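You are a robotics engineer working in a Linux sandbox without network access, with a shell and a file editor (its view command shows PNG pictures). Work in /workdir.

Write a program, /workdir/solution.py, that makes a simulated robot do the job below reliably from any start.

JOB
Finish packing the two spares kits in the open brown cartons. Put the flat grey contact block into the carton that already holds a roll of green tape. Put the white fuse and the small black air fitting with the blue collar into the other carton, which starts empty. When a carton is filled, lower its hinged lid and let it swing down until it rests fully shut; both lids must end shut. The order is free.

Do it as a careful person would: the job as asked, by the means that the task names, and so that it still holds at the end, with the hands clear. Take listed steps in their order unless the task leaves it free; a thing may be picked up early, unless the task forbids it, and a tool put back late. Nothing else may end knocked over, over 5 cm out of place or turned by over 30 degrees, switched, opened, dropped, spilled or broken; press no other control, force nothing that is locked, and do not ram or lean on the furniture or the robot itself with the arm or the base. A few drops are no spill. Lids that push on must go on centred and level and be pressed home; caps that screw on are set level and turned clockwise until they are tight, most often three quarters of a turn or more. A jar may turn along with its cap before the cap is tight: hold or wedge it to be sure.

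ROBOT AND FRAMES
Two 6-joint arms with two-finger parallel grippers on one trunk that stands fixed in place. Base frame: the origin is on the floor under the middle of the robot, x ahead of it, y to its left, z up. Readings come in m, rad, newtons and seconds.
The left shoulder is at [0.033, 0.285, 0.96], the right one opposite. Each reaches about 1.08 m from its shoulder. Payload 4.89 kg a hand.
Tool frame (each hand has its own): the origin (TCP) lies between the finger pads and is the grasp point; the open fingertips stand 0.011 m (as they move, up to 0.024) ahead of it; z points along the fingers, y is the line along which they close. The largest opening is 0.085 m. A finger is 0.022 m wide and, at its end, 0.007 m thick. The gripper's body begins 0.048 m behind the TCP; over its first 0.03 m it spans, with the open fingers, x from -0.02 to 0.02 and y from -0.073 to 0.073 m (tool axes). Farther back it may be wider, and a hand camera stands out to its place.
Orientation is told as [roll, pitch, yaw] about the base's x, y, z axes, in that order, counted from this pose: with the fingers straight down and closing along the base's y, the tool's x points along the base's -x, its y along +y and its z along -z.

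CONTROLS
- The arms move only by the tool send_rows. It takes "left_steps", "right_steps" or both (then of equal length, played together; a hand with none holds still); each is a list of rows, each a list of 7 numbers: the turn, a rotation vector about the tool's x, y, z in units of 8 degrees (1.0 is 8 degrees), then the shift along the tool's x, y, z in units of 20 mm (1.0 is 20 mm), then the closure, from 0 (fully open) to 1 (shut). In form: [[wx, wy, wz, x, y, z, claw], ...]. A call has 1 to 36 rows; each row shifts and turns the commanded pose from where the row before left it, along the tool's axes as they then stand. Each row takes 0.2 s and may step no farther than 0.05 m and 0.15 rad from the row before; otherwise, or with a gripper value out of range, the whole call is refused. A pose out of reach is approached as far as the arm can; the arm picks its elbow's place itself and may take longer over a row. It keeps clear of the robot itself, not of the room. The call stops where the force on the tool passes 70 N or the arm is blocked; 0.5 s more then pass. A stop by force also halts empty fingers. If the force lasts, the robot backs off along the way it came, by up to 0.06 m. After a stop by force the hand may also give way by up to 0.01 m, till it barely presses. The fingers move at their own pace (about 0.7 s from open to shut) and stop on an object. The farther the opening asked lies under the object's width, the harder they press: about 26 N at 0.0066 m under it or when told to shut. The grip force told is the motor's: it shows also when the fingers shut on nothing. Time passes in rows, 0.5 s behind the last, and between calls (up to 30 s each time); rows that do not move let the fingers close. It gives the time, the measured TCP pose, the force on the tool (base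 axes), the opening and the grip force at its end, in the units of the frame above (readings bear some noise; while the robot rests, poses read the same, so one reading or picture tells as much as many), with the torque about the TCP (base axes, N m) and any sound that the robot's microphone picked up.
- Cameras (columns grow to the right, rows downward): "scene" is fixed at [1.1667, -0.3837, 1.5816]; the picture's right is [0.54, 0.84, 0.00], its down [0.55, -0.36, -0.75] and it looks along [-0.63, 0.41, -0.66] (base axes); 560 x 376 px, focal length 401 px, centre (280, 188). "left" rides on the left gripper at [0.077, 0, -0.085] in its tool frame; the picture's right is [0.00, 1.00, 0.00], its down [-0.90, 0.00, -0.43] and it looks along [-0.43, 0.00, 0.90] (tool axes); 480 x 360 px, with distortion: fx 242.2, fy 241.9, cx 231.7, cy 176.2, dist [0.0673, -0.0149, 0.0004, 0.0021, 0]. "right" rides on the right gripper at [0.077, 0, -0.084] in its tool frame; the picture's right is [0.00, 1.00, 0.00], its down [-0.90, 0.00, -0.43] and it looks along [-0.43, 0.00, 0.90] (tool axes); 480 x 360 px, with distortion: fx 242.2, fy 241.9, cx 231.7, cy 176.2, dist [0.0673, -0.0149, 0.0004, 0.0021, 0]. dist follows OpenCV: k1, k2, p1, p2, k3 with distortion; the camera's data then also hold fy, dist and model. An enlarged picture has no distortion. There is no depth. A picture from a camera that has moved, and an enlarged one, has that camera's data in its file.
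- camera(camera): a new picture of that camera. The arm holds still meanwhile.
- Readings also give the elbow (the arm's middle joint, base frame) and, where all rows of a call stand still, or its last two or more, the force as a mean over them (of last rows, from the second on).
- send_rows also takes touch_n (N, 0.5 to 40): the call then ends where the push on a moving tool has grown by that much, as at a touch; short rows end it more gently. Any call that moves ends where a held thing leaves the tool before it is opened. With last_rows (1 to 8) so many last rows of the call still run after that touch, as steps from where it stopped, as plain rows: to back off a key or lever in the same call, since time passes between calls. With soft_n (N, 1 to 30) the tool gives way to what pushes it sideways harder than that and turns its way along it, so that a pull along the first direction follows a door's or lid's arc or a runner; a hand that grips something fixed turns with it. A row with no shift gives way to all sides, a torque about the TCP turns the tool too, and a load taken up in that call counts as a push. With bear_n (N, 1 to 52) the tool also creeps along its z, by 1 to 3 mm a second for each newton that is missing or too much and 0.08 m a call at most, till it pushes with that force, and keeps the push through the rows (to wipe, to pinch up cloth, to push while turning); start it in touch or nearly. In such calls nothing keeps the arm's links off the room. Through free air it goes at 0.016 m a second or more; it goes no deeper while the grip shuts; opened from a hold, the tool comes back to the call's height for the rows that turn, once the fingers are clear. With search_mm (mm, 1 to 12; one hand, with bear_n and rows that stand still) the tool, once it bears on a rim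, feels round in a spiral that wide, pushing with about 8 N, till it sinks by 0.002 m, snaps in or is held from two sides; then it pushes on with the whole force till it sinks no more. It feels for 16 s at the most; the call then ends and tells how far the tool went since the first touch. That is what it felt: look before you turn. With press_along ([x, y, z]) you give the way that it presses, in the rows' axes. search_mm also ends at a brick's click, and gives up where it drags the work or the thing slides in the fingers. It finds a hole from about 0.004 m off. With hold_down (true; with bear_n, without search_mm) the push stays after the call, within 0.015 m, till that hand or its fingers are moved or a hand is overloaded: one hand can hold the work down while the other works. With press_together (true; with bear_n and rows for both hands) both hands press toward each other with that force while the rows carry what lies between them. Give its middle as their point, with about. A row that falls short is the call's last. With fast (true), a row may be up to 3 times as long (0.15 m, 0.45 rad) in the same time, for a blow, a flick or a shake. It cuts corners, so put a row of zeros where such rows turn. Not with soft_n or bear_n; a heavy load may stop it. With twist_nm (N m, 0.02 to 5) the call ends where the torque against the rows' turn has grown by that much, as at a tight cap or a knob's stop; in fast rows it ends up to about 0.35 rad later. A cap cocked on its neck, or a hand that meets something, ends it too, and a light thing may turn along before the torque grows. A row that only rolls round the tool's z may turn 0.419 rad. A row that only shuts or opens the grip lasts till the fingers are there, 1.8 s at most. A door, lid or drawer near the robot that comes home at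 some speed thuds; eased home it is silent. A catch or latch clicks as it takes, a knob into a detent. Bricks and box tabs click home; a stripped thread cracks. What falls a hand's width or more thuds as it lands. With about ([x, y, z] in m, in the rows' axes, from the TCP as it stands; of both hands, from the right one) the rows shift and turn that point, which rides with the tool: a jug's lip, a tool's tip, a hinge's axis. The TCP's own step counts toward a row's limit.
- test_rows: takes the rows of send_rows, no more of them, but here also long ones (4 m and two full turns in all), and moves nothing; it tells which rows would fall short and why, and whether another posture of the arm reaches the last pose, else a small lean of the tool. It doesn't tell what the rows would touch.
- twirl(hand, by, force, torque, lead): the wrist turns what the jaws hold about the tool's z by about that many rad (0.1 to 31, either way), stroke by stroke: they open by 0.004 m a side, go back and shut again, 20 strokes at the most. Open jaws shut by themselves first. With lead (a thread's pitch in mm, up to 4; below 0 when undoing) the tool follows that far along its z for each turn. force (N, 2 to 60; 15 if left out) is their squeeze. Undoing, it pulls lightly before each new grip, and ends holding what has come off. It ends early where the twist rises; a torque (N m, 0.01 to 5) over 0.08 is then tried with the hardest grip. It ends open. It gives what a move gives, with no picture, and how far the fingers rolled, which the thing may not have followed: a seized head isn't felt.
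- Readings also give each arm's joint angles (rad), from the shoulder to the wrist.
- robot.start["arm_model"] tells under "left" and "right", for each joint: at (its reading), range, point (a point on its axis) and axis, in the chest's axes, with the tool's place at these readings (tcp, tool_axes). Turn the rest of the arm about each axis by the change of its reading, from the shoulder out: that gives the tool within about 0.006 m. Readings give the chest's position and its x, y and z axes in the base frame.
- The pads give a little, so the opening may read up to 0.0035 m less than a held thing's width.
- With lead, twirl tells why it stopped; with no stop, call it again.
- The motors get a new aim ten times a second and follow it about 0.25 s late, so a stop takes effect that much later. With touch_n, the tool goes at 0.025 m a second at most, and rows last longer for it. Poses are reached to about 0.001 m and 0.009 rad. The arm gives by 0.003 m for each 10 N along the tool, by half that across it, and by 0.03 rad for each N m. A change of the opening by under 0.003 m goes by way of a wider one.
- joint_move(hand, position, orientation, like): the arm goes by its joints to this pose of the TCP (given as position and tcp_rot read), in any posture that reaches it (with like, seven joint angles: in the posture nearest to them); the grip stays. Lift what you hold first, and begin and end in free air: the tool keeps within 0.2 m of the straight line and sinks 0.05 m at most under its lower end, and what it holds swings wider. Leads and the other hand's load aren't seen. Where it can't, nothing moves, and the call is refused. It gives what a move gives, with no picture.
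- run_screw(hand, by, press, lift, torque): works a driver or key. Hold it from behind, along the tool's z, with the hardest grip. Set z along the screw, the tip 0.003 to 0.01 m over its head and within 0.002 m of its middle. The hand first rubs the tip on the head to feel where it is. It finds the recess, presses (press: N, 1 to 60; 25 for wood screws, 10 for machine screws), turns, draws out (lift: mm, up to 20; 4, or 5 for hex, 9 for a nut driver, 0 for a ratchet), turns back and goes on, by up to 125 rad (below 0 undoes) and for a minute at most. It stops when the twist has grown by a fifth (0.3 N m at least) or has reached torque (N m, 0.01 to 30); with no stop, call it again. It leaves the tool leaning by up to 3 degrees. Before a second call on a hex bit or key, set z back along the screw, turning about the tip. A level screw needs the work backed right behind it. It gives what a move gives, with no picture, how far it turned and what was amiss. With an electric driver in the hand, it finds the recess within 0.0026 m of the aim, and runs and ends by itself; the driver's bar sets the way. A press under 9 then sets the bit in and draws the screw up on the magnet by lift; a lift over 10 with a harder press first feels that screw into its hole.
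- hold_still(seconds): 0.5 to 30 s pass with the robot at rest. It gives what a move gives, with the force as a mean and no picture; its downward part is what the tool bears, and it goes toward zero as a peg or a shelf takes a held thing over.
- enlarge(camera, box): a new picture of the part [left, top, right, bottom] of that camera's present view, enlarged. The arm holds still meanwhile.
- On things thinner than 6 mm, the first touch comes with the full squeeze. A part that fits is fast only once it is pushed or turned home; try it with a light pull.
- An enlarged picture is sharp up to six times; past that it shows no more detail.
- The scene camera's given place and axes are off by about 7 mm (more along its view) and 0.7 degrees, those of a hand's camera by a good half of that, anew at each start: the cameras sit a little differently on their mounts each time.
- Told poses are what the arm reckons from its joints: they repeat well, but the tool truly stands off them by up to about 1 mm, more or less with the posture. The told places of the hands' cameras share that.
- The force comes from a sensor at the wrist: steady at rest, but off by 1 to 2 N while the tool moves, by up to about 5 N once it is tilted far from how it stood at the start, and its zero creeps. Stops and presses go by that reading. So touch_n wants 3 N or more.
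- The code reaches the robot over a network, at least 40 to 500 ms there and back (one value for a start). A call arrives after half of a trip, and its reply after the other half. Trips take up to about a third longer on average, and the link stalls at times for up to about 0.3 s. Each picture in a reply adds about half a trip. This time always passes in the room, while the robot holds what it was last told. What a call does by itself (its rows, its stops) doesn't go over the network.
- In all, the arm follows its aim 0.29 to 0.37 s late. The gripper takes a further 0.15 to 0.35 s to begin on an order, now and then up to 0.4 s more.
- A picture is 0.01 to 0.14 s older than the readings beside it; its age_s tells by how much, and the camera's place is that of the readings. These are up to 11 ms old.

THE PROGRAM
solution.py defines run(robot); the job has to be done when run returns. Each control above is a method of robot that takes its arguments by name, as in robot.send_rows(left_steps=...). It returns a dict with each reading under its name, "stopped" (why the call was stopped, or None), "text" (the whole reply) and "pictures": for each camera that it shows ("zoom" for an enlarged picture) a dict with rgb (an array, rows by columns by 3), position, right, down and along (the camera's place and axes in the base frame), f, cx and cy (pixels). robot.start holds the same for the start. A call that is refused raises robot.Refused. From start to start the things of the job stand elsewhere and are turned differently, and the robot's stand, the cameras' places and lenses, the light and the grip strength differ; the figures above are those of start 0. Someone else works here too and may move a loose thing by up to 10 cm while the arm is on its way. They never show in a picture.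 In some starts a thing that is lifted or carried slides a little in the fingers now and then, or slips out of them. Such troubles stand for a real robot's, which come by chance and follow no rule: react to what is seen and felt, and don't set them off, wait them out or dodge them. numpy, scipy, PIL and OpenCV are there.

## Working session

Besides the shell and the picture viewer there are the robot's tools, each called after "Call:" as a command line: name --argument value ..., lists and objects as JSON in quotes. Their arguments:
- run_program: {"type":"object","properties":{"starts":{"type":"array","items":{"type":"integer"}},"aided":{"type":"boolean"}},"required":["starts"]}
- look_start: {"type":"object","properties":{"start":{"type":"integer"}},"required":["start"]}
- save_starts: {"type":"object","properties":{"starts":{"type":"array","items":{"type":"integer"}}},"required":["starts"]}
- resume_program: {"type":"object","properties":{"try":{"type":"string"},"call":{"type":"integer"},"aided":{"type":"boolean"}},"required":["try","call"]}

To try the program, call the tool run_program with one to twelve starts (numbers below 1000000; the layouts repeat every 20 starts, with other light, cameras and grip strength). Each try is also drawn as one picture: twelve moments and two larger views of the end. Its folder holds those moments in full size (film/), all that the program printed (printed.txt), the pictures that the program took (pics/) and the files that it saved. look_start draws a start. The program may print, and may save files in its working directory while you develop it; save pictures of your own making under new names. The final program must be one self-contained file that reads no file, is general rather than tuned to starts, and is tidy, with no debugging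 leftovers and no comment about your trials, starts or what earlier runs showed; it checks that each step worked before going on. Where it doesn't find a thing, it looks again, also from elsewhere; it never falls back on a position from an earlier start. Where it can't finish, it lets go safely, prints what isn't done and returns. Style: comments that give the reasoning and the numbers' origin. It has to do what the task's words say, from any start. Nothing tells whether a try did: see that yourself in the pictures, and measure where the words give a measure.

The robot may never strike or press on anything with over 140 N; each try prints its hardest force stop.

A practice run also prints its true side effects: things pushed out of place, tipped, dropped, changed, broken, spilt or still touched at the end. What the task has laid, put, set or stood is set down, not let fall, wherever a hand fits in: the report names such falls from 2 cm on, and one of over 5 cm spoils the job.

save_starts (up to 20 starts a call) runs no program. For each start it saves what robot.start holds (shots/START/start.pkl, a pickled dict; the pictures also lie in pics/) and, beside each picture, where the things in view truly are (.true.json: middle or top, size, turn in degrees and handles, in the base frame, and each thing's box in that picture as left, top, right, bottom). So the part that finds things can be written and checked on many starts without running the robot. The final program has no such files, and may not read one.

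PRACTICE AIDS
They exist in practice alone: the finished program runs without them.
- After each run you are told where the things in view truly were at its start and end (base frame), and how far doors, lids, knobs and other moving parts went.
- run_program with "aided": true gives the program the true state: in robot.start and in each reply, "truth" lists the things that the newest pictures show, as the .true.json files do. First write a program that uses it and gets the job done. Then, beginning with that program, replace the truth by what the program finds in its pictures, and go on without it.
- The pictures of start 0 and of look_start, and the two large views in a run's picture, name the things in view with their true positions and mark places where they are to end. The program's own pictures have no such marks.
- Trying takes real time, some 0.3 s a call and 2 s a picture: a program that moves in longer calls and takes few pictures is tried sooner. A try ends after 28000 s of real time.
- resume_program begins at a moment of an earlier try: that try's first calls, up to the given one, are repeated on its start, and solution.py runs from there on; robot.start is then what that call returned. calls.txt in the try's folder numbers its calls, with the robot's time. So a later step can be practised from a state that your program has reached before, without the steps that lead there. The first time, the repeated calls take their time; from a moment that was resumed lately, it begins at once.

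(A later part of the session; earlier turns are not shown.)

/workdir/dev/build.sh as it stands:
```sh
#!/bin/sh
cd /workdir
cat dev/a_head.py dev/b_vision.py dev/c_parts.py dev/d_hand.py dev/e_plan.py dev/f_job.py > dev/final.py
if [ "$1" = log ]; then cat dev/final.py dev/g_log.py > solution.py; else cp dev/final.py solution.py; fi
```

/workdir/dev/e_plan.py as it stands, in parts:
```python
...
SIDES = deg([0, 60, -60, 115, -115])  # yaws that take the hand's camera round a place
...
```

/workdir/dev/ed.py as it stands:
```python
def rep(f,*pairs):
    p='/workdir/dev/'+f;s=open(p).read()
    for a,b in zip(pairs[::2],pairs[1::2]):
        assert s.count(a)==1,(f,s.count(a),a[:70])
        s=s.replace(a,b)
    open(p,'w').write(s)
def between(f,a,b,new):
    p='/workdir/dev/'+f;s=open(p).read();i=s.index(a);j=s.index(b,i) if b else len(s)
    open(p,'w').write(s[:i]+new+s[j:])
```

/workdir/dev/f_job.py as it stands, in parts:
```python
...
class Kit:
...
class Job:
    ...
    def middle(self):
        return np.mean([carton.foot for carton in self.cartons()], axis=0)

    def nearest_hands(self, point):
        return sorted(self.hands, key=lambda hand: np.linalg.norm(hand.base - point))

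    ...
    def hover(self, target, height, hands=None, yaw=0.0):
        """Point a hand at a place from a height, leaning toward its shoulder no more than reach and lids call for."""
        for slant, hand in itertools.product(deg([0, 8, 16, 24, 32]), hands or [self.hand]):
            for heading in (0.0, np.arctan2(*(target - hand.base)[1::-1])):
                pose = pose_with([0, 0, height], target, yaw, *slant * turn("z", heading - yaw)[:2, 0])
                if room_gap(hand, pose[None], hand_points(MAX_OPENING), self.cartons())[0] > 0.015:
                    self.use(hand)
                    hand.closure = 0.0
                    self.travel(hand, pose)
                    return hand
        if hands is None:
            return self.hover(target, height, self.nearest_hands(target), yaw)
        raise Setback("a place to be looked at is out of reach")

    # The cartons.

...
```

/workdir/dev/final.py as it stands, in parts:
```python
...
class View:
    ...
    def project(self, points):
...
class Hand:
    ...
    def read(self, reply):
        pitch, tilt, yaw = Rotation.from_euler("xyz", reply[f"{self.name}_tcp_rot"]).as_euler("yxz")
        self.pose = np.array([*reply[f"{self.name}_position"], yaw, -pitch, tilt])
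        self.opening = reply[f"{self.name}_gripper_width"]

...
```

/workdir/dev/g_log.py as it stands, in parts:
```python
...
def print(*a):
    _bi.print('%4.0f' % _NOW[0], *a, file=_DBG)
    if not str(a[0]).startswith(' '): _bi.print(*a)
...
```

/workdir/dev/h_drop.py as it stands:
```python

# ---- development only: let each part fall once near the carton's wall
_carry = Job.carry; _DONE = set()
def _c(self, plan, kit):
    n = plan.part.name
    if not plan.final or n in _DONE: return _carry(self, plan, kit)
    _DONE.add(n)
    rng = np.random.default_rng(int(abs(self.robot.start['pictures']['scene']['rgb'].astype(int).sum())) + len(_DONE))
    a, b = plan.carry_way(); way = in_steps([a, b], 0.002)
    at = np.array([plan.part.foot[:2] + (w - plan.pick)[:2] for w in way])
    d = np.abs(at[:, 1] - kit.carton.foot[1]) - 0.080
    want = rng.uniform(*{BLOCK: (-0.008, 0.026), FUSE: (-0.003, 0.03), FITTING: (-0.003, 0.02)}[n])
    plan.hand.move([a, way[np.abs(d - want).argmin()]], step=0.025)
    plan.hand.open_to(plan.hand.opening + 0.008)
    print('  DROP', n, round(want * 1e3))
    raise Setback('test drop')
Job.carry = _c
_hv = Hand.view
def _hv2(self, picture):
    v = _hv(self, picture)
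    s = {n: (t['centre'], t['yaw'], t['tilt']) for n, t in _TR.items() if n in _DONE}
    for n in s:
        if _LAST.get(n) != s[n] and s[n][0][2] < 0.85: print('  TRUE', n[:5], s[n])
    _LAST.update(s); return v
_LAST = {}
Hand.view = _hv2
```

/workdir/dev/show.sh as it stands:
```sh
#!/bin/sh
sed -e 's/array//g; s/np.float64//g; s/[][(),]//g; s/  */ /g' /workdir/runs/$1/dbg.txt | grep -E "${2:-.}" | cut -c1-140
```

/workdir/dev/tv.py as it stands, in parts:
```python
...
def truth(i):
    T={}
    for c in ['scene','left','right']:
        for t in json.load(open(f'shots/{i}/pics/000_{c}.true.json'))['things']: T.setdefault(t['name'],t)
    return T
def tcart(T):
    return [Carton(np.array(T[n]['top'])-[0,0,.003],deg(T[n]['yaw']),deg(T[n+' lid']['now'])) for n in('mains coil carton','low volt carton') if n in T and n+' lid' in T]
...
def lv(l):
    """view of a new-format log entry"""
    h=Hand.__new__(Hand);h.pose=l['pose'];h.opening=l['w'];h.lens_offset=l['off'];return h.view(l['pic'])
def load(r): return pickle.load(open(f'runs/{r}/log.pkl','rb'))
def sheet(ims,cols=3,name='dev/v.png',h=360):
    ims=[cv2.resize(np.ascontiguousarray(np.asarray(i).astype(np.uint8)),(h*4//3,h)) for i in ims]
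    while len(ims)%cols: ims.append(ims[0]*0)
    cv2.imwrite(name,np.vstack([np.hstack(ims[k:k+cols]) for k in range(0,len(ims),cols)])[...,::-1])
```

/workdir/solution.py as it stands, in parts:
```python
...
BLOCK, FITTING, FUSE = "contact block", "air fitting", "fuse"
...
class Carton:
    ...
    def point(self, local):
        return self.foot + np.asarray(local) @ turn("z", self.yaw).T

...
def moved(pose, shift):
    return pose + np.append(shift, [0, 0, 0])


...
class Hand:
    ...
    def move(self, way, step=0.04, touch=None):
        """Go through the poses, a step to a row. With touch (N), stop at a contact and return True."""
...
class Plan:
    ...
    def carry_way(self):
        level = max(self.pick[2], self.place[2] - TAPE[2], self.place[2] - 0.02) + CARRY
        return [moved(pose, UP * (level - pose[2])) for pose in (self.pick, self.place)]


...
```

```bash
cd /workdir && python3 - <<'E'
import sys; sys.path.insert(0,'dev')
from ed import rep, between
rep('f_job.py','''            return self.hover(target, height, self.nearest_hands(target), yaw)
        raise''','''            return self.hover(target, height, self.nearest_hands(target), yaw)
        if yaw:
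            return self.hover(target, height, hands)
        raise''')
E
dev/build.sh log; cat > dev/t12.py <<'E'
exec(open('dev/tv.py').read())
import collections
C=collections.Counter()
for i in range(20):
    T=truth(i); cs=tcart(T)
    if len(cs)<2: print('skip',i); continue
    j=Job.__new__(Job); j.kits=[Kit(c,None) for c in cs]; j.hands=[]
    for n,s in(('left',1),('right',-1)):
        h=Hand.__new__(Hand);h.name=n;h.side=s;h.base=np.array([.06,s*.42,.96]);j.hands.append(h)
    got=[];j.use=lambda h:None;j.travel=lambda h,p:got.append((h,p))
    for x,y,H,yaw,hand in itertools.product((-.2,-.12,0,.1,.16),(-.33,-.15,0,.15,.33),(.17,.29),SIDES,j.hands):
        j.hand=hand
        try: j.hover(j.middle()+[x,y,0],H,yaw=yaw); h,p=got[-1]; C[H,'same hand' if h is hand else 'other',round(np.degrees(np.hypot(*p[4:]))),'yaw kept' if p[3]==yaw else 'yaw0']+=1
        except Setback: C[H,'fail',x,y]+=1
for k in sorted(C,key=str): print(k,C[k])
E
python3 dev/t12.py
```

```text
(0.17, 'other', 0, 'yaw kept') 90
(0.17, 'other', 0, 'yaw0') 29
(0.17, 'other', 16, 'yaw kept') 11
(0.17, 'other', 24, 'yaw kept') 131
(0.17, 'other', 32, 'yaw kept') 63
(0.17, 'other', 8, 'yaw kept') 19
(0.17, 'other', 8, 'yaw0') 7
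(0.17, 'same hand', 0, 'yaw kept') 3119
(0.17, 'same hand', 0, 'yaw0') 29
(0.17, 'same hand', 16, 'yaw kept') 378
(0.17, 'same hand', 24, 'yaw kept') 313
(0.17, 'same hand', 32, 'yaw kept') 219
(0.17, 'same hand', 8, 'yaw kept') 585
(0.17, 'same hand', 8, 'yaw0') 7
(0.29, 'other', 0, 'yaw kept') 35
(0.29, 'other', 8, 'yaw kept') 20
(0.29, 'same hand', 0, 'yaw kept') 3030
(0.29, 'same hand', 16, 'yaw kept') 610
(0.29, 'same hand', 24, 'yaw kept') 335
(0.29, 'same hand', 32, 'yaw kept') 135
(0.29, 'same hand', 8, 'yaw kept') 835
```

```bash
cd /workdir && python3 - <<'E'
import sys; sys.path.insert(0,'dev')
from ed import rep, between
between('h_drop.py','    a, b = plan.carry_way()','    plan.hand.open_to','''    a, b = plan.carry_way()
    want = rng.uniform(*{BLOCK: (0.0, 0.03), FUSE: (0.003, 0.02), FITTING: (0.004, 0.016)}[n])
    side = rng.choice(3, p=[0.45, 0.4, 0.15]) if n == FITTING else rng.choice(3, p=[0.7, 0.2, 0.1])
    far = np.sign(np.cos(kit.carton.yaw))
    loc = [[rng.uniform(-0.05, 0.06) * far, -0.080 - want, 0], [far * (0.062 + want), rng.uniform(-0.08, -0.04), 0], [-far * (0.062 + want), rng.uniform(-0.08, -0.04), 0]][side]
    b = moved(a, (kit.carton.point(loc) - plan.part.foot) * [1, 1, 0])
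    plan.hand.move([a, b], step=0.025)
    print('  side', side)
''')
E
dev/build.sh log; cat dev/h_drop.py >> solution.py
```

```text
(no output)
```

Call:
run_program --starts '[120,122,125,128,131,133]' --aided true

```text
start 120: the program ran to its end; ended at 577 s after 276 calls; force stops 0; side effects: none; picture: runs/017_start120/film.png
truly, at the start (base frame, m): contact block middle [0.64, 0.03, 0.808], turned -90.0 degrees; mains coil carton top [0.67, 0.2, 0.803], turned 0.0 degrees; mains coil carton lid middle [0.67, 0.308, 0.955], turned to 110.1 degrees (shut 0.0, open 150.0); fuse middle [0.66, -0.07, 0.807], turned -90.0 degrees; low volt carton top [0.65, -0.25, 0.803], turned 180.0 degrees; air fitting middle [0.74, -0.02, 0.811], turned -90.0 degrees; low volt carton lid middle [0.65, -0.359, 0.955], turned to 110.1 degrees (shut 0.0, open 150.0); carton middle [0.65, -0.25, 0.838], turned 180.0 degrees; carton middle [0.67, 0.2, 0.838], turned 0.0 degrees
truly, at the end (base frame, m): mains coil carton lid middle [0.67, 0.197, 0.878], turned to -0.0 degrees (shut 0.0, open 150.0); fuse middle [0.707, -0.148, 0.807], turned -97.0 degrees; low volt carton top [0.652, -0.254, 0.803], turned 179.0 degrees; air fitting middle [0.698, -0.229, 0.817], turned -110.0 degrees; low volt carton lid middle [0.649, -0.362, 0.955], turned to 110.3 degrees (shut 0.0, open 150.0)
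truly, parts that move: mains coil carton lid turns from 0 (shut) to 150 (open) degrees: 110.1 at the start, -0 to 110.1 on the way, -0 at the end; low volt carton lid turns from 0 (shut) to 150 (open) degrees: 110.1 at the start, 110.1 to 110.3 on the way, 110.3 at the end; stop button slides from 0 (shut) to 4 (open) mm: -0 at the start, -0 to -0 on the way, -0 at the end; pick button slides from 0 (shut) to 4 (open) mm: -0 at the start, -0 to -0 on the way, -0 at the end; run button slides from 0 (shut) to 4 (open) mm: -0 at the start, -0 to -0 on the way, -0 at the end; lower button slides from 0 (shut) to 4 (open) mm: -0 at the start, -0 to -0 on the way, -0 at the end; test button slides from 0 (shut) to 4 (open) mm: -0 at the start, -0 to -0 on the way, -0 at the end; belt speed dial turns from -60 (shut) to 60 (open) degrees: 0 at the start, 0 to 0 on the way, 0 at the end
The contact block: test drop.
The contact block: it slipped out of the fingers.
The contact block: it slipped out of the fingers.
The air fitting: it no longer lies where it did.
The air fitting: test drop.
The air fitting: it slipped out of the fingers.
The air fitting: it slipped out of the fingers.
The fuse: it no longer lies where it did.
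The fuse is nowhere to be seen on the bench.
Not done: the fuse is not in the carton without tape; the lid of the carton without tape is not shut.
time 577.1

start 122: the program ran to its end; ended at 350 s after 176 calls; force stops 0; side effects: none; picture: runs/017_start122/film.png
truly, at the start (base frame, m): contact block middle [0.54, -0.02, 0.808], turned -90.0 degrees; mains coil carton top [0.57, 0.15, 0.803], turned 0.0 degrees; mains coil carton lid middle [0.57, 0.259, 0.955], turned to 110.1 degrees (shut 0.0, open 150.0); fuse middle [0.56, -0.12, 0.807], turned -90.0 degrees; low volt carton top [0.55, -0.3, 0.803], turned -180.0 degrees; air fitting middle [0.64, -0.07, 0.811], turned -90.0 degrees; low volt carton lid middle [0.55, -0.409, 0.955], turned to 110.1 degrees (shut 0.0, open 150.0); carton middle [0.57, 0.15, 0.838], turned 0.0 degrees; carton middle [0.55, -0.3, 0.838], turned -180.0 degrees; insulating tape middle [0.57, 0.15, 0.812], turned -90.0 degrees
truly, at the end (base frame, m): mains coil carton lid middle [0.57, 0.147, 0.878], turned to -0.0 degrees (shut 0.0, open 150.0); fuse middle [0.561, -0.251, 0.81], turned 20.0 degrees; low volt carton top [0.55, -0.3, 0.803], turned -180.0 degrees; air fitting middle [0.549, -0.301, 0.811], turned -19.0 degrees; low volt carton lid middle [0.55, -0.297, 0.878], turned to -0.0 degrees (shut 0.0, open 150.0); front clamp jaw middle [0.783, 0.471, 1.114], slid to -0.0 (shut -0.002, open 0.006); worn jaw pad middle [0.52, 0.39, 0.802], turned -90.0 degrees; lift head middle [0.827, 0.465, 1.189], slid to -0.0 (shut 0.0, open 0.094); carton middle [0.55, -0.3, 0.838], turned -180.0 degrees; ink pad middle [0.497, 0.618, 0.808], turned -90.0 degrees
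truly, parts that move: mains coil carton lid turns from 0 (shut) to 150 (open) degrees: 110.1 at the start, -0 to 110.2 on the way, -0 at the end; low volt carton lid turns from 0 (shut) to 150 (open) degrees: 110.1 at the start, -0 to 110.1 on the way, -0 at the end; front clamp jaw slides from -2 (shut) to 6 (open) mm: -0 at the start, -0 to -0 on the way, -0 at the end; lift head slides from 0 (shut) to 94 (open) mm: -0 at the start, -0 to -0 on the way, -0 at the end; stop button slides from 0 (shut) to 4 (open) mm: -0 at the start, -0 to -0 on the way, -0 at the end; pick button slides from 0 (shut) to 4 (open) mm: -0 at the start, -0 to -0 on the way, -0 at the end; run button slides from 0 (shut) to 4 (open) mm: -0 at the start, -0 to -0 on the way, -0 at the end; lower button slides from 0 (shut) to 4 (open) mm: -0 at the start, -0 to -0 on the way, -0 at the end
The contact block: test drop.
The air fitting: test drop.
The fuse: test drop.
Both kits are packed and shut.
time 350.3

start 125: the program ran to its end; ended at 1004 s after 432 calls; force stops 0; side effects: none; picture: runs/017_start125/film.png
truly, at the start (base frame, m): contact block middle [0.59, 0.13, 0.808], turned -90.0 degrees; mains coil carton top [0.62, 0.3, 0.803], turned 0.0 degrees; mains coil carton lid middle [0.62, 0.408, 0.955], turned to 110.1 degrees (shut 0.0, open 150.0); fuse middle [0.61, 0.03, 0.807], turned -90.0 degrees; low volt carton top [0.6, -0.15, 0.803], turned 180.0 degrees; air fitting middle [0.69, 0.08, 0.811], turned -90.0 degrees; low volt carton lid middle [0.6, -0.259, 0.955], turned to 110.1 degrees (shut 0.0, open 150.0); carton middle [0.62, 0.3, 0.838], turned 0.0 degrees; insulating tape middle [0.62, 0.3, 0.812], turned -90.0 degrees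; carton middle [0.6, -0.15, 0.838], turned 180.0 degrees
truly, at the end (base frame, m): contact block middle [0.657, 0.197, 0.826], turned 81.0 degrees; mains coil carton top [0.62, 0.3, 0.803], turned 0.0 degrees; mains coil carton lid middle [0.62, 0.408, 0.955], turned to 110.1 degrees (shut 0.0, open 150.0); fuse middle [0.669, -0.093, 0.807], turned -90.0 degrees; low volt carton top [0.6, -0.15, 0.803], turned -180.0 degrees; air fitting middle [0.692, -0.129, 0.811], turned -86.0 degrees; low volt carton lid middle [0.6, -0.259, 0.955], turned to 110.1 degrees (shut 0.0, open 150.0); worn jaw pad middle [0.57, 0.54, 0.802], turned -90.0 degrees
truly, parts that move: mains coil carton lid turns from 0 (shut) to 150 (open) degrees: 110.1 at the start, 110.1 to 110.1 on the way, 110.1 at the end; low volt carton lid turns from 0 (shut) to 150 (open) degrees: 110.1 at the start, 110.1 to 110.1 on the way, 110.1 at the end; stop button slides from 0 (shut) to 4 (open) mm: -0 at the start, -0 to -0 on the way, -0 at the end; pick button slides from 0 (shut) to 4 (open) mm: -0 at the start, -0 to -0 on the way, -0 at the end; run button slides from 0 (shut) to 4 (open) mm: -0 at the start, -0 to -0 on the way, -0 at the end; lower button slides from 0 (shut) to 4 (open) mm: -0 at the start, -0 to -0 on the way, -0 at the end; test button slides from 0 (shut) to 4 (open) mm: -0 at the start, -0 to -0 on the way, -0 at the end; belt speed dial turns from -60 (shut) to 60 (open) degrees: 0 at the start, 0 to 0 on the way, 0 at the end
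The contact block: it no longer lies where it did.
The contact block: test drop.
The contact block is nowhere to be seen on the bench.
The air fitting: test drop.
The air fitting: the carton without tape no longer stands where it did.
The air fitting: the carton without tape no longer stands where it did.
The air fitting: the carton without tape no longer stands where it did.
The air fitting: the carton without tape no longer stands where it did.
The air fitting: the carton without tape no longer stands where it did.
The air fitting: the carton without tape no longer stands where it did.
The air fitting: the carton without tape no longer stands where it did.
The air fitting: the carton without tape no longer stands where it did.
The air fitting: the carton without tape no longer stands where it did.
The fuse: test drop.
The fuse is nowhere to be seen on the bench.
Not done: the contact block is not in the carton with the tape; the lid of the carton with the tape is not shut; the air fitting is not in the carton without tape; the fuse is not in the carton without tape; the lid of the carton without tape is not shut.
time 1003.7

start 128: the program ran to its end; ended at 973 s after 417 calls; force stops 0; side effects: none; picture: runs/017_start128/film.png
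truly, at the start (base frame, m): contact block middle [0.59, 0.08, 0.808], turned -90.0 degrees; mains coil carton top [0.62, 0.25, 0.803], turned 0.0 degrees; mains coil carton lid middle [0.62, 0.359, 0.955], turned to 110.1 degrees (shut 0.0, open 150.0); fuse middle [0.61, -0.02, 0.807], turned -90.0 degrees; low volt carton top [0.6, -0.2, 0.803], turned -180.0 degrees; air fitting middle [0.69, 0.03, 0.811], turned -90.0 degrees; low volt carton lid middle [0.6, -0.309, 0.955], turned to 110.1 degrees (shut 0.0, open 150.0); carton middle [0.6, -0.2, 0.838], turned -180.0 degrees
truly, at the end (base frame, m): mains coil carton lid middle [0.62, 0.247, 0.878], turned to -0.0 degrees (shut 0.0, open 150.0); fuse middle [0.482, -0.16, 0.807], turned -146.0 degrees; low volt carton top [0.604, -0.199, 0.803], turned 178.0 degrees; air fitting middle [0.634, -0.2, 0.814], turned 2.0 degrees; low volt carton lid middle [0.599, -0.308, 0.955], turned to 110.3 degrees (shut 0.0, open 150.0); worn jaw pad middle [0.57, 0.49, 0.802], turned -90.0 degrees
truly, parts that move: mains coil carton lid turns from 0 (shut) to 150 (open) degrees: 110.1 at the start, -0 to 110.1 on the way, -0 at the end; low volt carton lid turns from 0 (shut) to 150 (open) degrees: 110.1 at the start, 110.1 to 110.3 on the way, 110.3 at the end; front clamp jaw slides from -2 (shut) to 6 (open) mm: -0 at the start, -0 to -0 on the way, -0 at the end; motor connector turns from 0 (shut) to 70 (open) degrees: 0 at the start, 0 to 0 on the way, 0 at the end; lift head slides from 0 (shut) to 94 (open) mm: -0 at the start, -0 to -0 on the way, -0 at the end; stop button slides from 0 (shut) to 4 (open) mm: -0 at the start, -0 to -0 on the way, -0 at the end; pick button slides from 0 (shut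) to 4 (open) mm: -0 at the start, -0 to -0 on the way, -0 at the end; run button slides from 0 (shut) to 4 (open) mm: -0 at the start, -0 to -0 on the way, -0 at the end
The contact block: test drop.
The air fitting: test drop.
The air fitting: it no longer lies where it did.
The fuse: test drop.
The fuse: the fingers shut to 38 mm.
The fuse: the fingers shut to 38 mm.
The fuse: the fingers shut to 38 mm.
The fuse: it no longer lies where it did.
The fuse: the fingers shut to 38 mm.
The fuse is nowhere to be seen on the bench.
Not done: the fuse is not in the carton without tape; the lid of the carton without tape is not shut.
time 972.9

start 131: the program ran to its end; ended at 390 s after 193 calls; force stops 0; side effects: none; picture: runs/017_start131/film.png
truly, at the start (base frame, m): contact block middle [0.54, 0.08, 0.808], turned -90.0 degrees; mains coil carton top [0.57, 0.25, 0.803], turned 0.0 degrees; mains coil carton lid middle [0.57, 0.358, 0.955], turned to 110.1 degrees (shut 0.0, open 150.0); fuse middle [0.56, -0.02, 0.807], turned -90.0 degrees; low volt carton top [0.55, -0.2, 0.803], turned 180.0 degrees; air fitting middle [0.64, 0.03, 0.811], turned -90.0 degrees; low volt carton lid middle [0.55, -0.309, 0.955], turned to 110.1 degrees (shut 0.0, open 150.0); carton middle [0.55, -0.2, 0.838], turned 180.0 degrees; carton middle [0.57, 0.25, 0.838], turned 0.0 degrees; insulating tape middle [0.57, 0.25, 0.812], turned -90.0 degrees
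truly, at the end (base frame, m): mains coil carton lid middle [0.57, 0.247, 0.878], turned to -0.0 degrees (shut 0.0, open 150.0); fuse middle [0.529, -0.2, 0.814], turned 178.0 degrees; low volt carton top [0.555, -0.2, 0.803], turned 177.0 degrees; air fitting middle [0.564, -0.201, 0.814], turned -1.0 degrees; low volt carton lid middle [0.555, -0.197, 0.878], turned to -0.0 degrees (shut 0.0, open 150.0); worn jaw pad middle [0.52, 0.49, 0.802], turned -90.0 degrees
truly, parts that move: mains coil carton lid turns from 0 (shut) to 150 (open) degrees: 110.1 at the start, -0 to 110.1 on the way, -0 at the end; low volt carton lid turns from 0 (shut) to 150 (open) degrees: 110.1 at the start, -0 to 110.5 on the way, -0 at the end; pick button slides from 0 (shut) to 4 (open) mm: -0 at the start, -0 to -0 on the way, -0 at the end; stop button slides from 0 (shut) to 4 (open) mm: -0 at the start, -0 to -0 on the way, -0 at the end; lower button slides from 0 (shut) to 4 (open) mm: -0 at the start, -0 to -0 on the way, -0 at the end; run button slides from 0 (shut) to 4 (open) mm: -0 at the start, -0 to -0 on the way, -0 at the end; test button slides from 0 (shut) to 4 (open) mm: -0 at the start, -0 to -0 on the way, -0 at the end; belt speed dial turns from -60 (shut) to 60 (open) degrees: 0 at the start, 0 to 0 on the way, 0 at the end
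The contact block: test drop.
The air fitting: test drop.
The fuse: test drop.
Both kits are packed and shut.
time 390.2

start 133: the program ran to its end; ended at 602 s after 281 calls; force stops 0; side effects: none; picture: runs/017_start133/film.png
truly, at the start (base frame, m): contact block middle [0.69, 0.08, 0.808], turned -90.0 degrees; mains coil carton top [0.72, 0.25, 0.803], turned 0.0 degrees; mains coil carton lid middle [0.72, 0.358, 0.955], turned to 110.1 degrees (shut 0.0, open 150.0); fuse middle [0.71, -0.02, 0.807], turned -90.0 degrees; low volt carton top [0.7, -0.2, 0.803], turned 180.0 degrees; air fitting middle [0.79, 0.03, 0.811], turned -90.0 degrees; low volt carton lid middle [0.7, -0.309, 0.955], turned to 110.1 degrees (shut 0.0, open 150.0); carton middle [0.7, -0.2, 0.838], turned 180.0 degrees
truly, at the end (base frame, m): mains coil carton lid middle [0.72, 0.247, 0.878], turned to -0.0 degrees (shut 0.0, open 150.0); fuse middle [0.687, -0.203, 0.81], turned -180.0 degrees; low volt carton top [0.699, -0.2, 0.803], turned -180.0 degrees; air fitting middle [0.725, -0.202, 0.811], turned 85.0 degrees; low volt carton lid middle [0.699, -0.197, 0.878], turned to -0.0 degrees (shut 0.0, open 150.0)
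truly, parts that move: mains coil carton lid turns from 0 (shut) to 150 (open) degrees: 110.1 at the start, -0 to 110.1 on the way, -0 at the end; low volt carton lid turns from 0 (shut) to 150 (open) degrees: 110.1 at the start, -0 to 110.2 on the way, -0 at the end; motor connector turns from 0 (shut) to 70 (open) degrees: 0 at the start, 0 to 0 on the way, 0 at the end; stop button slides from 0 (shut) to 4 (open) mm: -0 at the start, -0 to -0 on the way, -0 at the end; pick button slides from 0 (shut) to 4 (open) mm: -0 at the start, -0 to -0 on the way, -0 at the end; run button slides from 0 (shut) to 4 (open) mm: -0 at the start, -0 to -0 on the way, -0 at the end; lower button slides from 0 (shut) to 4 (open) mm: -0 at the start, -0 to -0 on the way, -0 at the end; test button slides from 0 (shut) to 4 (open) mm: -0 at the start, -0 to -0 on the way, -0 at the end
The contact block: it no longer lies where it did.
The contact block: test drop.
The air fitting: test drop.
The air fitting: it no longer lies where it did.
The air fitting: it no longer lies where it did.
The air fitting: it no longer lies where it did.
The air fitting: it no longer lies where it did.
The air fitting: it no longer lies where it did.
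The air fitting: it no longer lies where it did.
The fuse: test drop.
Both kits are packed and shut.
time 602.1
```

```bash
cd /workdir && dev/show.sh 017_start120 | awk '$1>330' | head -70; python3 - <<'E'
exec(open('dev/tv.py').read())
L=load('017_start120')
ks=[k for k,l in enumerate(L) if l.get('tag')=='find' and l['name']==FUSE]
print(ks)
sheet([L[k]['pic']['rgb'] for k in ks[:6]+ks[18:21]])
E
```

```text
 332 #60 find fuse 0.19 707.4 -144. 800.1 77 False err 0.4 4. 1.1 -6 99 sc 41.0
 337 #61 find fuse 0.11 709.1 -145.5 800.1 84 False err 2.1 2.5 1.1 1 99 sc 51.0
 337 plan right 14 38 -95.7 15. -1.1 15. 641.5 -253.4 830.6 3.5s
 350 #62 shift -1.9 -9.5 true -2.1 -2.5 sc 50.0
 355 touch -0.2 w 38.1
 356 #63 shift -0.7 -14.3 true -1.2 -2.6 sc 44.0
 356 The fuse: it no longer lies where it did.
 363 #64 find fuse 0.11 None err None sc 24.0
 367 #65 find fuse 0.19 None err None sc 24.0
 372 #66 find fuse 0.19 None err None sc 26.0
 376 #67 find fuse 0.19 None err None sc 34.0
 381 #68 find fuse 0.19 None err None sc 19.0
 386 #69 find fuse 0.19 None err None sc 40.0
 392 #70 find fuse 0.19 None err None sc 23.0
 398 #71 find fuse 0.19 None err None sc 39.0
 404 #72 find fuse 0.19 None err None sc 24.0
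 408 #73 find fuse 0.19 None err None sc 27.0
 414 #74 find fuse 0.19 None err None sc 16.0
 420 #75 find fuse 0.19 None err None sc -0.0
 427 #76 find fuse 0.19 None err None sc 12.0
 433 #77 find fuse 0.19 None err None sc 15.0
 440 #78 find fuse 0.19 None err None sc 17.0
 446 #79 find fuse 0.19 None err None sc 25.0
 453 #80 find fuse 0.19 None err None sc 35.0
 456 #81 find fuse 0.19 None err None sc 37.0
 461 #82 find fuse 0.19 None err None sc 22.0
 466 #83 find fuse 0.19 None err None sc 28.0
 472 #84 find fuse 0.19 None err None sc 22.0
 478 #85 find fuse 0.19 None err None sc 22.0
 483 #86 find fuse 0.19 None err None sc 20.0
 488 #87 find fuse 0.19 None err None sc 21.0
 493 #88 find fuse 0.19 None err None sc 28.0
 499 #89 find fuse 0.19 None err None sc 22.0
 505 #90 find fuse 0.19 None err None sc 26.0
 511 #91 find fuse 0.19 532.8 278.4 799.9 -59 False err -174.2 426.4 0.9 38 99 sc 42.0
 516 #92 find fuse 0.11 None err None sc 21.0
 523 #93 find fuse 0.11 None err None sc 23.0
 530 #94 find fuse 0.11 None err None sc 23.0
 539 #95 find fuse 0.11 None err None sc 23.0
 544 #96 find fuse 0.11 None err None sc 16.0
 550 #97 find fuse 0.19 None err None sc 33.0
 558 #98 find fuse 0.19 None err None sc 16.0
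 565 #99 find fuse 0.19 None err None sc 32.0
 565 The fuse is nowhere to be seen on the bench.
 572 #100 carton 651.8 -254. 800.5 178.8 109.9 1.0
 577 Not done: the fuse is not in the carton without tape; the lid of the carton without tape is not shut.
 577 time 577.1
[56, 57, 58, 59, 60, 61, 64, 65, 66, 67, 68, 69, 70, 71, 72, 73, 74, 75, 76, 77, 78, 79, 80, 81, 82, 83, 84, 85, 86, 87, 88, 89, 90, 91, 92, 93, 94, 95, 96, 97, 98, 99]
```

View /workdir/dev/v.png

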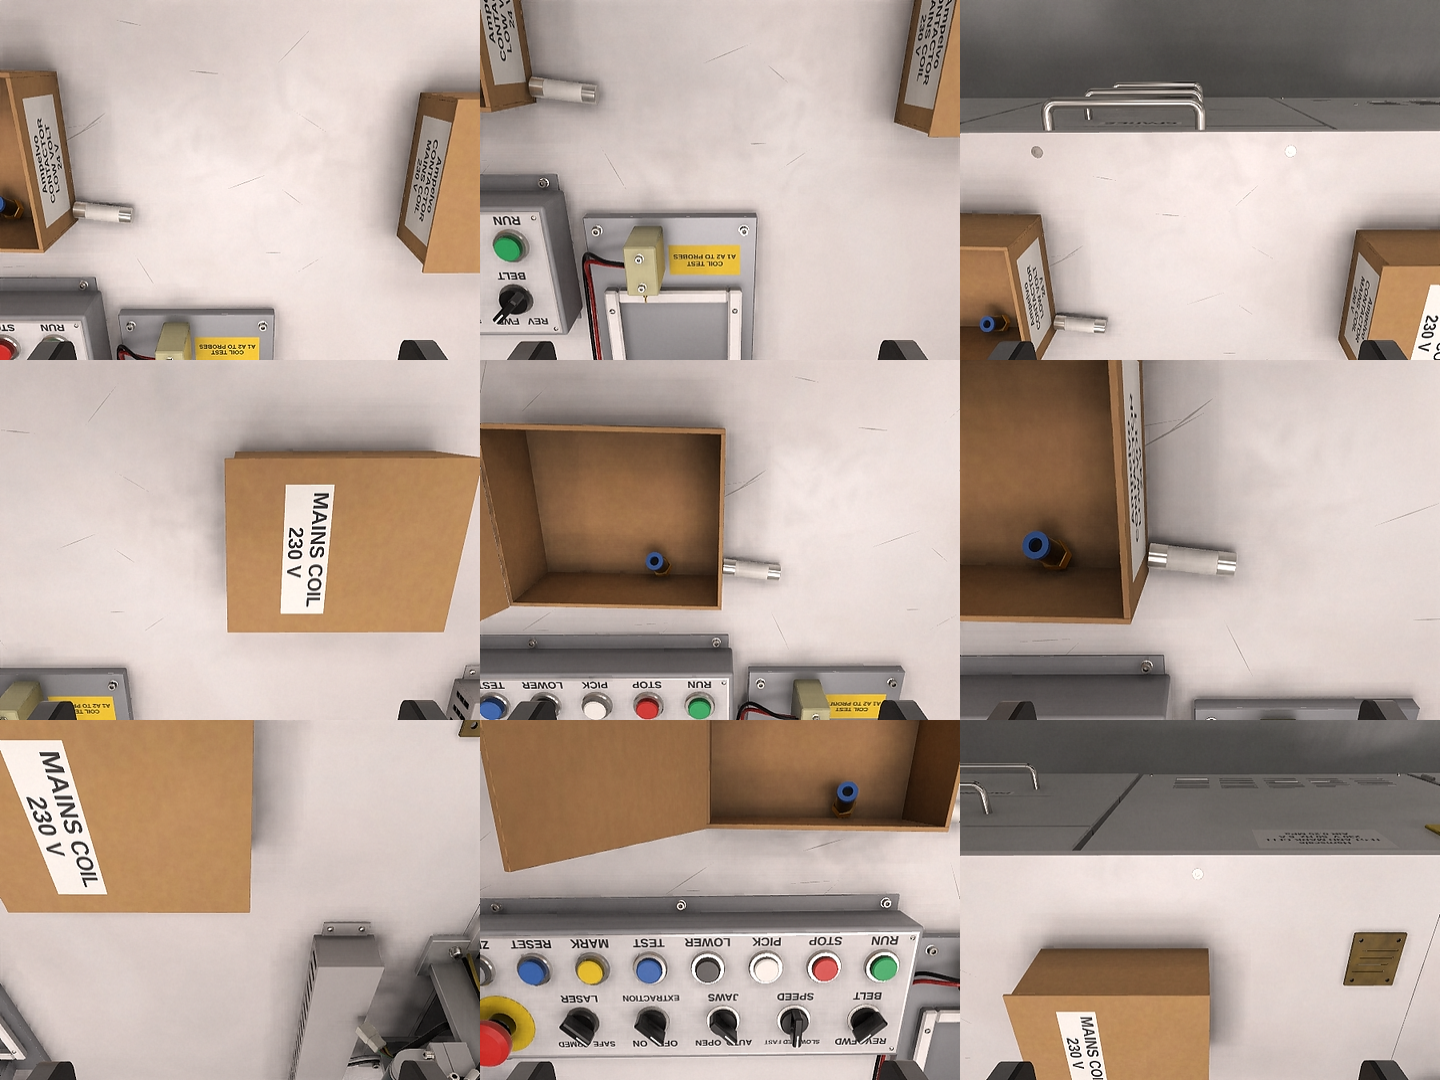

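```bash
cd /workdir && dev/show.sh 017_start125 | grep -v 'None err None' | awk '$1>60' | cut -c1-110 | awk 'NR<48 || /fuse/'; echo; dev/show.sh 017_start128 | grep -v 'None err None'| awk '/DROP fuse/{f=1} f' | cut -c1-110| head -60
```

```text
 62 #11 find conta 0.11 753.5 175.3 799.9 0 False err 1.5 2.3 -0.1 -1 0 sc 86.0
 62 plan left 52 76 -0.5 25. 0.1 25. 617.9 301.3 846.3 0.6s
 71 #12 shift -0.5 -2.5 true -1.5 -2.3 sc 69.0
 77 touch 0.3 w 76.4
 78 #13 shift -0.5 0. true -1.5 0.2 sc 67.0
 83 side 0
 84 DROP contact block 3
 84 The contact block: test drop.
 87 TRUE conta 0.657 0.197 0.826 81.0 90
 87 #14 carton 622.5 300.2 800. 360.2 109.9 0.99
 266 The contact block is nowhere to be seen on the bench.
 273 #47 carton 621.7 300.3 800.1 360.1 109.9 0.99
 280 #49 find air f 0.19 688.3 80. 800.2 0 True err -1.7 0. 0.2 -90 0 sc 0
 282 #50 find air f 0.11 688.5 80.9 800.2 0 True err -1.5 0.9 0.2 -90 0 sc 0
 282 plan right 18 42 0. 30. -0.4 30. 621.4 -149.1 830.8 2.1s
 290 #51 shift -0.5 -0.5 true 1.5 -0.9 sc 0
 296 touch -0.3 w 42.2
 296 #52 shift 1.6 0.1 true 1.5 -0.4 sc 0
 302 side 1
 303 TEXT heard: thud
 303 DROP air fitting 7
 303 The air fitting: test drop.
 306 TRUE air f 0.691 -0.134 0.811 -88.0 0
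 306 #53 carton 599.6 -149.1 799.9 179.6 110. 1.0
 322 #60 find air f 0.19 689.9 -133.2 799.8 0 True err -1.1 0.8 -0.2 88 0 sc 0
 324 #61 find air f 0.11 690. -133. 799.8 0 True err -1. 1. -0.2 88 0 sc 0
 324 plan right None 2.1s
 324 plan left 18 42 0. 0. -0.4 0. 629.6 -149.3 828.2 2.3s
 346 touch 0.1 w 42.2
 351 #62 carton 582.2 -148.6 797.6 180.2 110. 0.56
 351 The air fitting: the carton without tape no longer stands where it did.
 361 touch -0.1 w 17.9
 372 TRUE air f 0.691 -0.133 0.811 -87.0 0
 372 #63 carton 599.9 -149. 799.7 179.6 110.1 1.0
 374 #65 find air f 0.11 690.3 -132.2 799.9 0 True err -0.7 0.8 -0.1 87 0 sc 0
 374 plan right None 1.9s
 374 plan left 18 42 0. 0. -0.4 0. 629.9 -149.3 828.3 1.8s
 395 touch 0.0 w 42.6
 402 #66 carton 583.5 -148.6 797.7 180.1 110.1 0.6
 402 The air fitting: the carton without tape no longer stands where it did.
 412 touch -0.3 w 17.9
 423 TRUE air f 0.692 -0.132 0.811 -87.0 0
 423 #67 carton 599.8 -149. 799.9 179.6 109.9 1.0
 425 #69 find air f 0.11 691.3 -131.2 799.9 0 True err -0.7 0.8 -0.1 87 0 sc 0
 425 plan right None 1.9s
 425 plan left 18 42 0. 0. -0.4 0. 629.8 -149.3 828.3 1.8s
 447 touch -0.2 w 41.4
 788 #97 find fuse 0.19 610. 29.4 799.9 90 False err -0. -0.6 -0.1 0 0 sc 64.0
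 792 #98 find fuse 0.11 611.4 30.6 799.9 89 False err 1.4 0.6 -0.1 -1 0 sc 64.0
 815 DROP fuse 19
 815 The fuse: test drop.
 820 TRUE fuse 0.669 -0.093 0.807 -90.0 157
 991 The fuse is nowhere to be seen on the bench.

 270 DROP fuse 8
 270 The fuse: test drop.
 274 TRUE fuse 0.482 -0.16 0.807 -146.0 83
 274 TRUE air f 0.634 -0.2 0.814 2.0 0
 274 #45 carton 605.6 -197.8 799.9 177.4 110.5 1.0
 332 #58 find fuse 0.19 519.5 -141.7 800.1 22 False err 37.5 18.3 1.1 -12 83 sc 49.0
 340 #60 find fuse 0.11 519. -138.5 800.1 28 False err 37. 21.5 1.1 -6 83 sc 45.0
 340 plan right 14 26 27.9 25. -2.6 15. 589.3 -197.1 830.6 3.9s
 340 plan left 14 26 27.9 25. -2.6 15. 589.3 -197.1 830.6 3.7s
 340 plan right 14 38 12.9 10. 0. 10. 506.1 -38.5 827.2 0.9s
 356 #61 shift 1.8 -0.3 true -37. -21.5 sc 44.0
 361 touch 0.0 w 38.0
 362 #62 shift 0.7 -0.2 true -37.2 -20.8 sc 55.0
 366 The fuse: the fingers shut to 38 mm.
 370 #63 find fuse 0.11 518.2 -139.3 800.1 27 False err 36.2 20.7 1.1 -7 83 sc 40.0
 370 plan right 14 26 26.9 20. -2.6 15. 589.3 -197.1 830.6 3.7s
 370 plan left 14 26 26.9 20. -2.6 10. 584.7 -196.9 830.2 3.6s
 370 plan right 14 38 11.9 10. 0. 10. 515.3 -39.3 827.2 0.9s
 385 #64 shift 2.6 1.8 true -36.2 -20.7 sc 43.0
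 390 touch -0.2 w 38.0
 391 #65 shift 2.6 -0.9 true -36. -21.8 sc 54.0
 394 The fuse: the fingers shut to 38 mm.
 451 #77 find fuse 0.19 519.6 -140.7 799.9 28 False err 37.6 19.3 0.9 -6 83 sc 49.0
 481 #82 find fuse 0.11 518.7 -138.5 799.9 28 False err 36.7 21.5 0.9 -6 83 sc 42.0
 481 plan right 14 26 27.5 20. -2.6 15. 589.3 -197.1 830.4 3.6s
 481 plan left 14 26 27.5 20. -2.6 10. 584.7 -196.9 830. 3.6s
 481 plan right 14 38 12.5 10. 0. 10. 505.8 -38.5 827. 0.7s
 496 #83 shift 1.8 -4.9 true -36.7 -21.5 sc 43.0
 501 touch -0.0 w 38.4
 502 #84 shift 1.4 1.5 true -37.8 -16.4 sc 47.0
 505 The fuse: the fingers shut to 38 mm.
 574 #96 find fuse 0.19 518.9 -140. 799.9 23 False err 36.9 20. 0.9 -11 83 sc 51.0
 599 #100 find fuse 0.11 518.6 -138.8 799.9 27 False err 36.6 21.2 0.9 -7 83 sc 45.0
 599 plan right 14 26 27. 20. -2.6 15. 589.3 -197.1 830.4 4.1s
 599 plan left 14 26 27. 20. -2.6 10. 584.7 -196.9 830. 3.6s
 599 plan right 14 26 42. 35. 0. 35. 494.1 -38.8 827.3 0.9s
 614 #101 shift 2.9 5.7 true -36.6 -21.2 sc 44.0
 620 touch 0.1 w 26.0
 620 #102 shift 9.6 13.3 true -35.1 -22.9 sc 33.0
 620 The fuse: it no longer lies where it did.
 684 #114 find fuse 0.19 519.8 -141. 800. 24 False err 37.8 19. 1. -10 83 sc 49.0
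 701 #117 find fuse 0.11 518.7 -138.6 800. 27 False err 36.7 21.4 1. -7 83 sc 45.0
 701 plan right 14 26 27.4 20. -2.6 15. 589.3 -197.1 830.5 4.0s
 701 plan left 14 26 27.4 20. -2.6 10. 584.7 -196.9 830. 3.7s
 701 plan right 14 38 12.4 10. 0. 10. 505.8 -38.6 827. 0.8s
 716 #118 shift 2.1 1.2 true -36.7 -21.4 sc 45.0
 722 touch -0.1 w 38.4
 722 #119 shift 0.8 -2.2 true -36.5 -22.1 sc 55.0
 726 The fuse: the fingers shut to 38 mm.
 782 #131 find fuse 0.19 519.7 -139.5 799.9 24 False err 37.7 20.5 0.9 -10 83 sc 48.0
 906 #152 find fuse 0.19 508.3 324.1 799.9 19 False err 26.3 484.1 0.9 -15 83 sc 44.0
 961 The fuse is nowhere to be seen on the bench.
 968 #161 carton 605.1 -197.5 799.8 177.4 110.5 1.0
 973 Not done: the fuse is not in the carton without tape; the lid of the carton without tape is not shut.
 973 time 972.9
```

```bash
cd /workdir && dev/show.sh 017_start133 | awk '/DROP air/{f=1} /DROP fuse/{f=0} f' | grep -v plan | cut -c1-110| head -40; python3 - <<'E'
exec(open('dev/tv.py').read())
def best(L,n,lo,hi):
    out=[]
    for k in range(lo,min(hi,len(L))):
        l=L[k]
        if l.get('tag')=='find' and n in l['truth']:
            v=lv(l);px=v.project(np.array(l['truth'][n]['centre']));out.append((np.linalg.norm(px-np.array(v.shape[::-1])/2),k))
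    return [k for _,k in sorted(out)]
A=load('017_start125');B=load('017_start128');C=load('017_start133')
kb=best(A,BLOCK,15,46)[:2];kf=best(A,FUSE,103,200)[:3]
print(kb,kf)
sheet([A[k]['pic']['rgb'] for k in kb+[62]+kf]+[B[k]['pic']['rgb'] for k in (60,62,77)])
E
```

```text
 250 DROP air fitting 4
 250 The air fitting: test drop.
 254 TRUE air f 0.776 -0.102 0.808 82.0 98
 254 #34 carton 701. -202. 799.8 180.2 109.3 0.98
 258 #36 find air f 0.11 779. -103.1 799.7 9 False err 3. -1.1 5.7 -73 98 sc 0
 260 #37 find air f 0.11 777.8 -103. 799.7 1 False err 1.8 -1. 5.7 -81 98 sc 0
 276 #38 shift 0.2 0.7 true -1.8 1. sc 0
 282 touch -0.1 w 42.0
 284 #39 shift 0.8 0. true -1.8 0.2 sc 0
 298 touch -0.5 w 13.6
 303 TRUE air f 0.785 -0.002 0.808 83.0 97
 303 #40 find air f 0.11 786.7 -3. 799.7 -1 False err 1.7 -1. 5.7 -84 97 sc 0
 310 #41 shift 0.7 1.2 true -1.7 1. sc 0
 316 touch -0.0 w 42.5
 317 #42 shift None true -1.7 -0.2 sc 0
 317 The air fitting: it no longer lies where it did.
 322 #43 find air f 0.11 786.9 -2.2 799.6 -5 False err 1.9 -0.2 5.6 -88 97 sc 0
 334 #44 shift 0.8 2. true -1.9 0.2 sc 0
 341 touch -0.1 w 42.9
 342 #45 shift None true -2.1 -1.8 sc 0
 342 The air fitting: it no longer lies where it did.
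 347 #46 find air f 0.11 785.3 -3.1 799.5 7 False err 0.3 -1.1 5.5 -76 97 sc 0
 358 #47 shift 2.8 -1. true -0.3 1.1 sc 0
 365 touch 0.2 w 42.5
 366 #48 shift None true -0.5 2.4 sc 0
 366 The air fitting: it no longer lies where it did.
 372 #49 find air f 0.11 786.1 -1.3 799.7 -3 False err 1.1 0.7 5.7 -86 97 sc 0
 386 #50 shift 1.6 0.1 true -1.1 -0.7 sc 0
 392 touch -0.3 w 42.5
 393 #51 shift None true -1.1 -0.9 sc 0
 393 The air fitting: it no longer lies where it did.
 400 #52 find air f 0.11 783.4 -1.7 799.4 6 False err -1.6 0.3 5.4 -77 97 sc 0
 413 #53 shift 4.7 -1. true 1.6 -0.3 sc 0
 419 touch -0.0 w 42.5
 420 #54 shift None true 1.4 1.2 sc 0
 420 The air fitting: it no longer lies where it did.
 424 #55 find air f 0.11 787.1 -2.9 799.4 2 False err 2.1 -0.9 5.4 -81 97 sc 0
 435 #56 shift 0.8 0.9 true -2.1 0.9 sc 0
 442 touch 0.3 w 41.6
 443 #57 shift None true -2.1 0. sc 0
[20, 37] [108, 125, 110]
```

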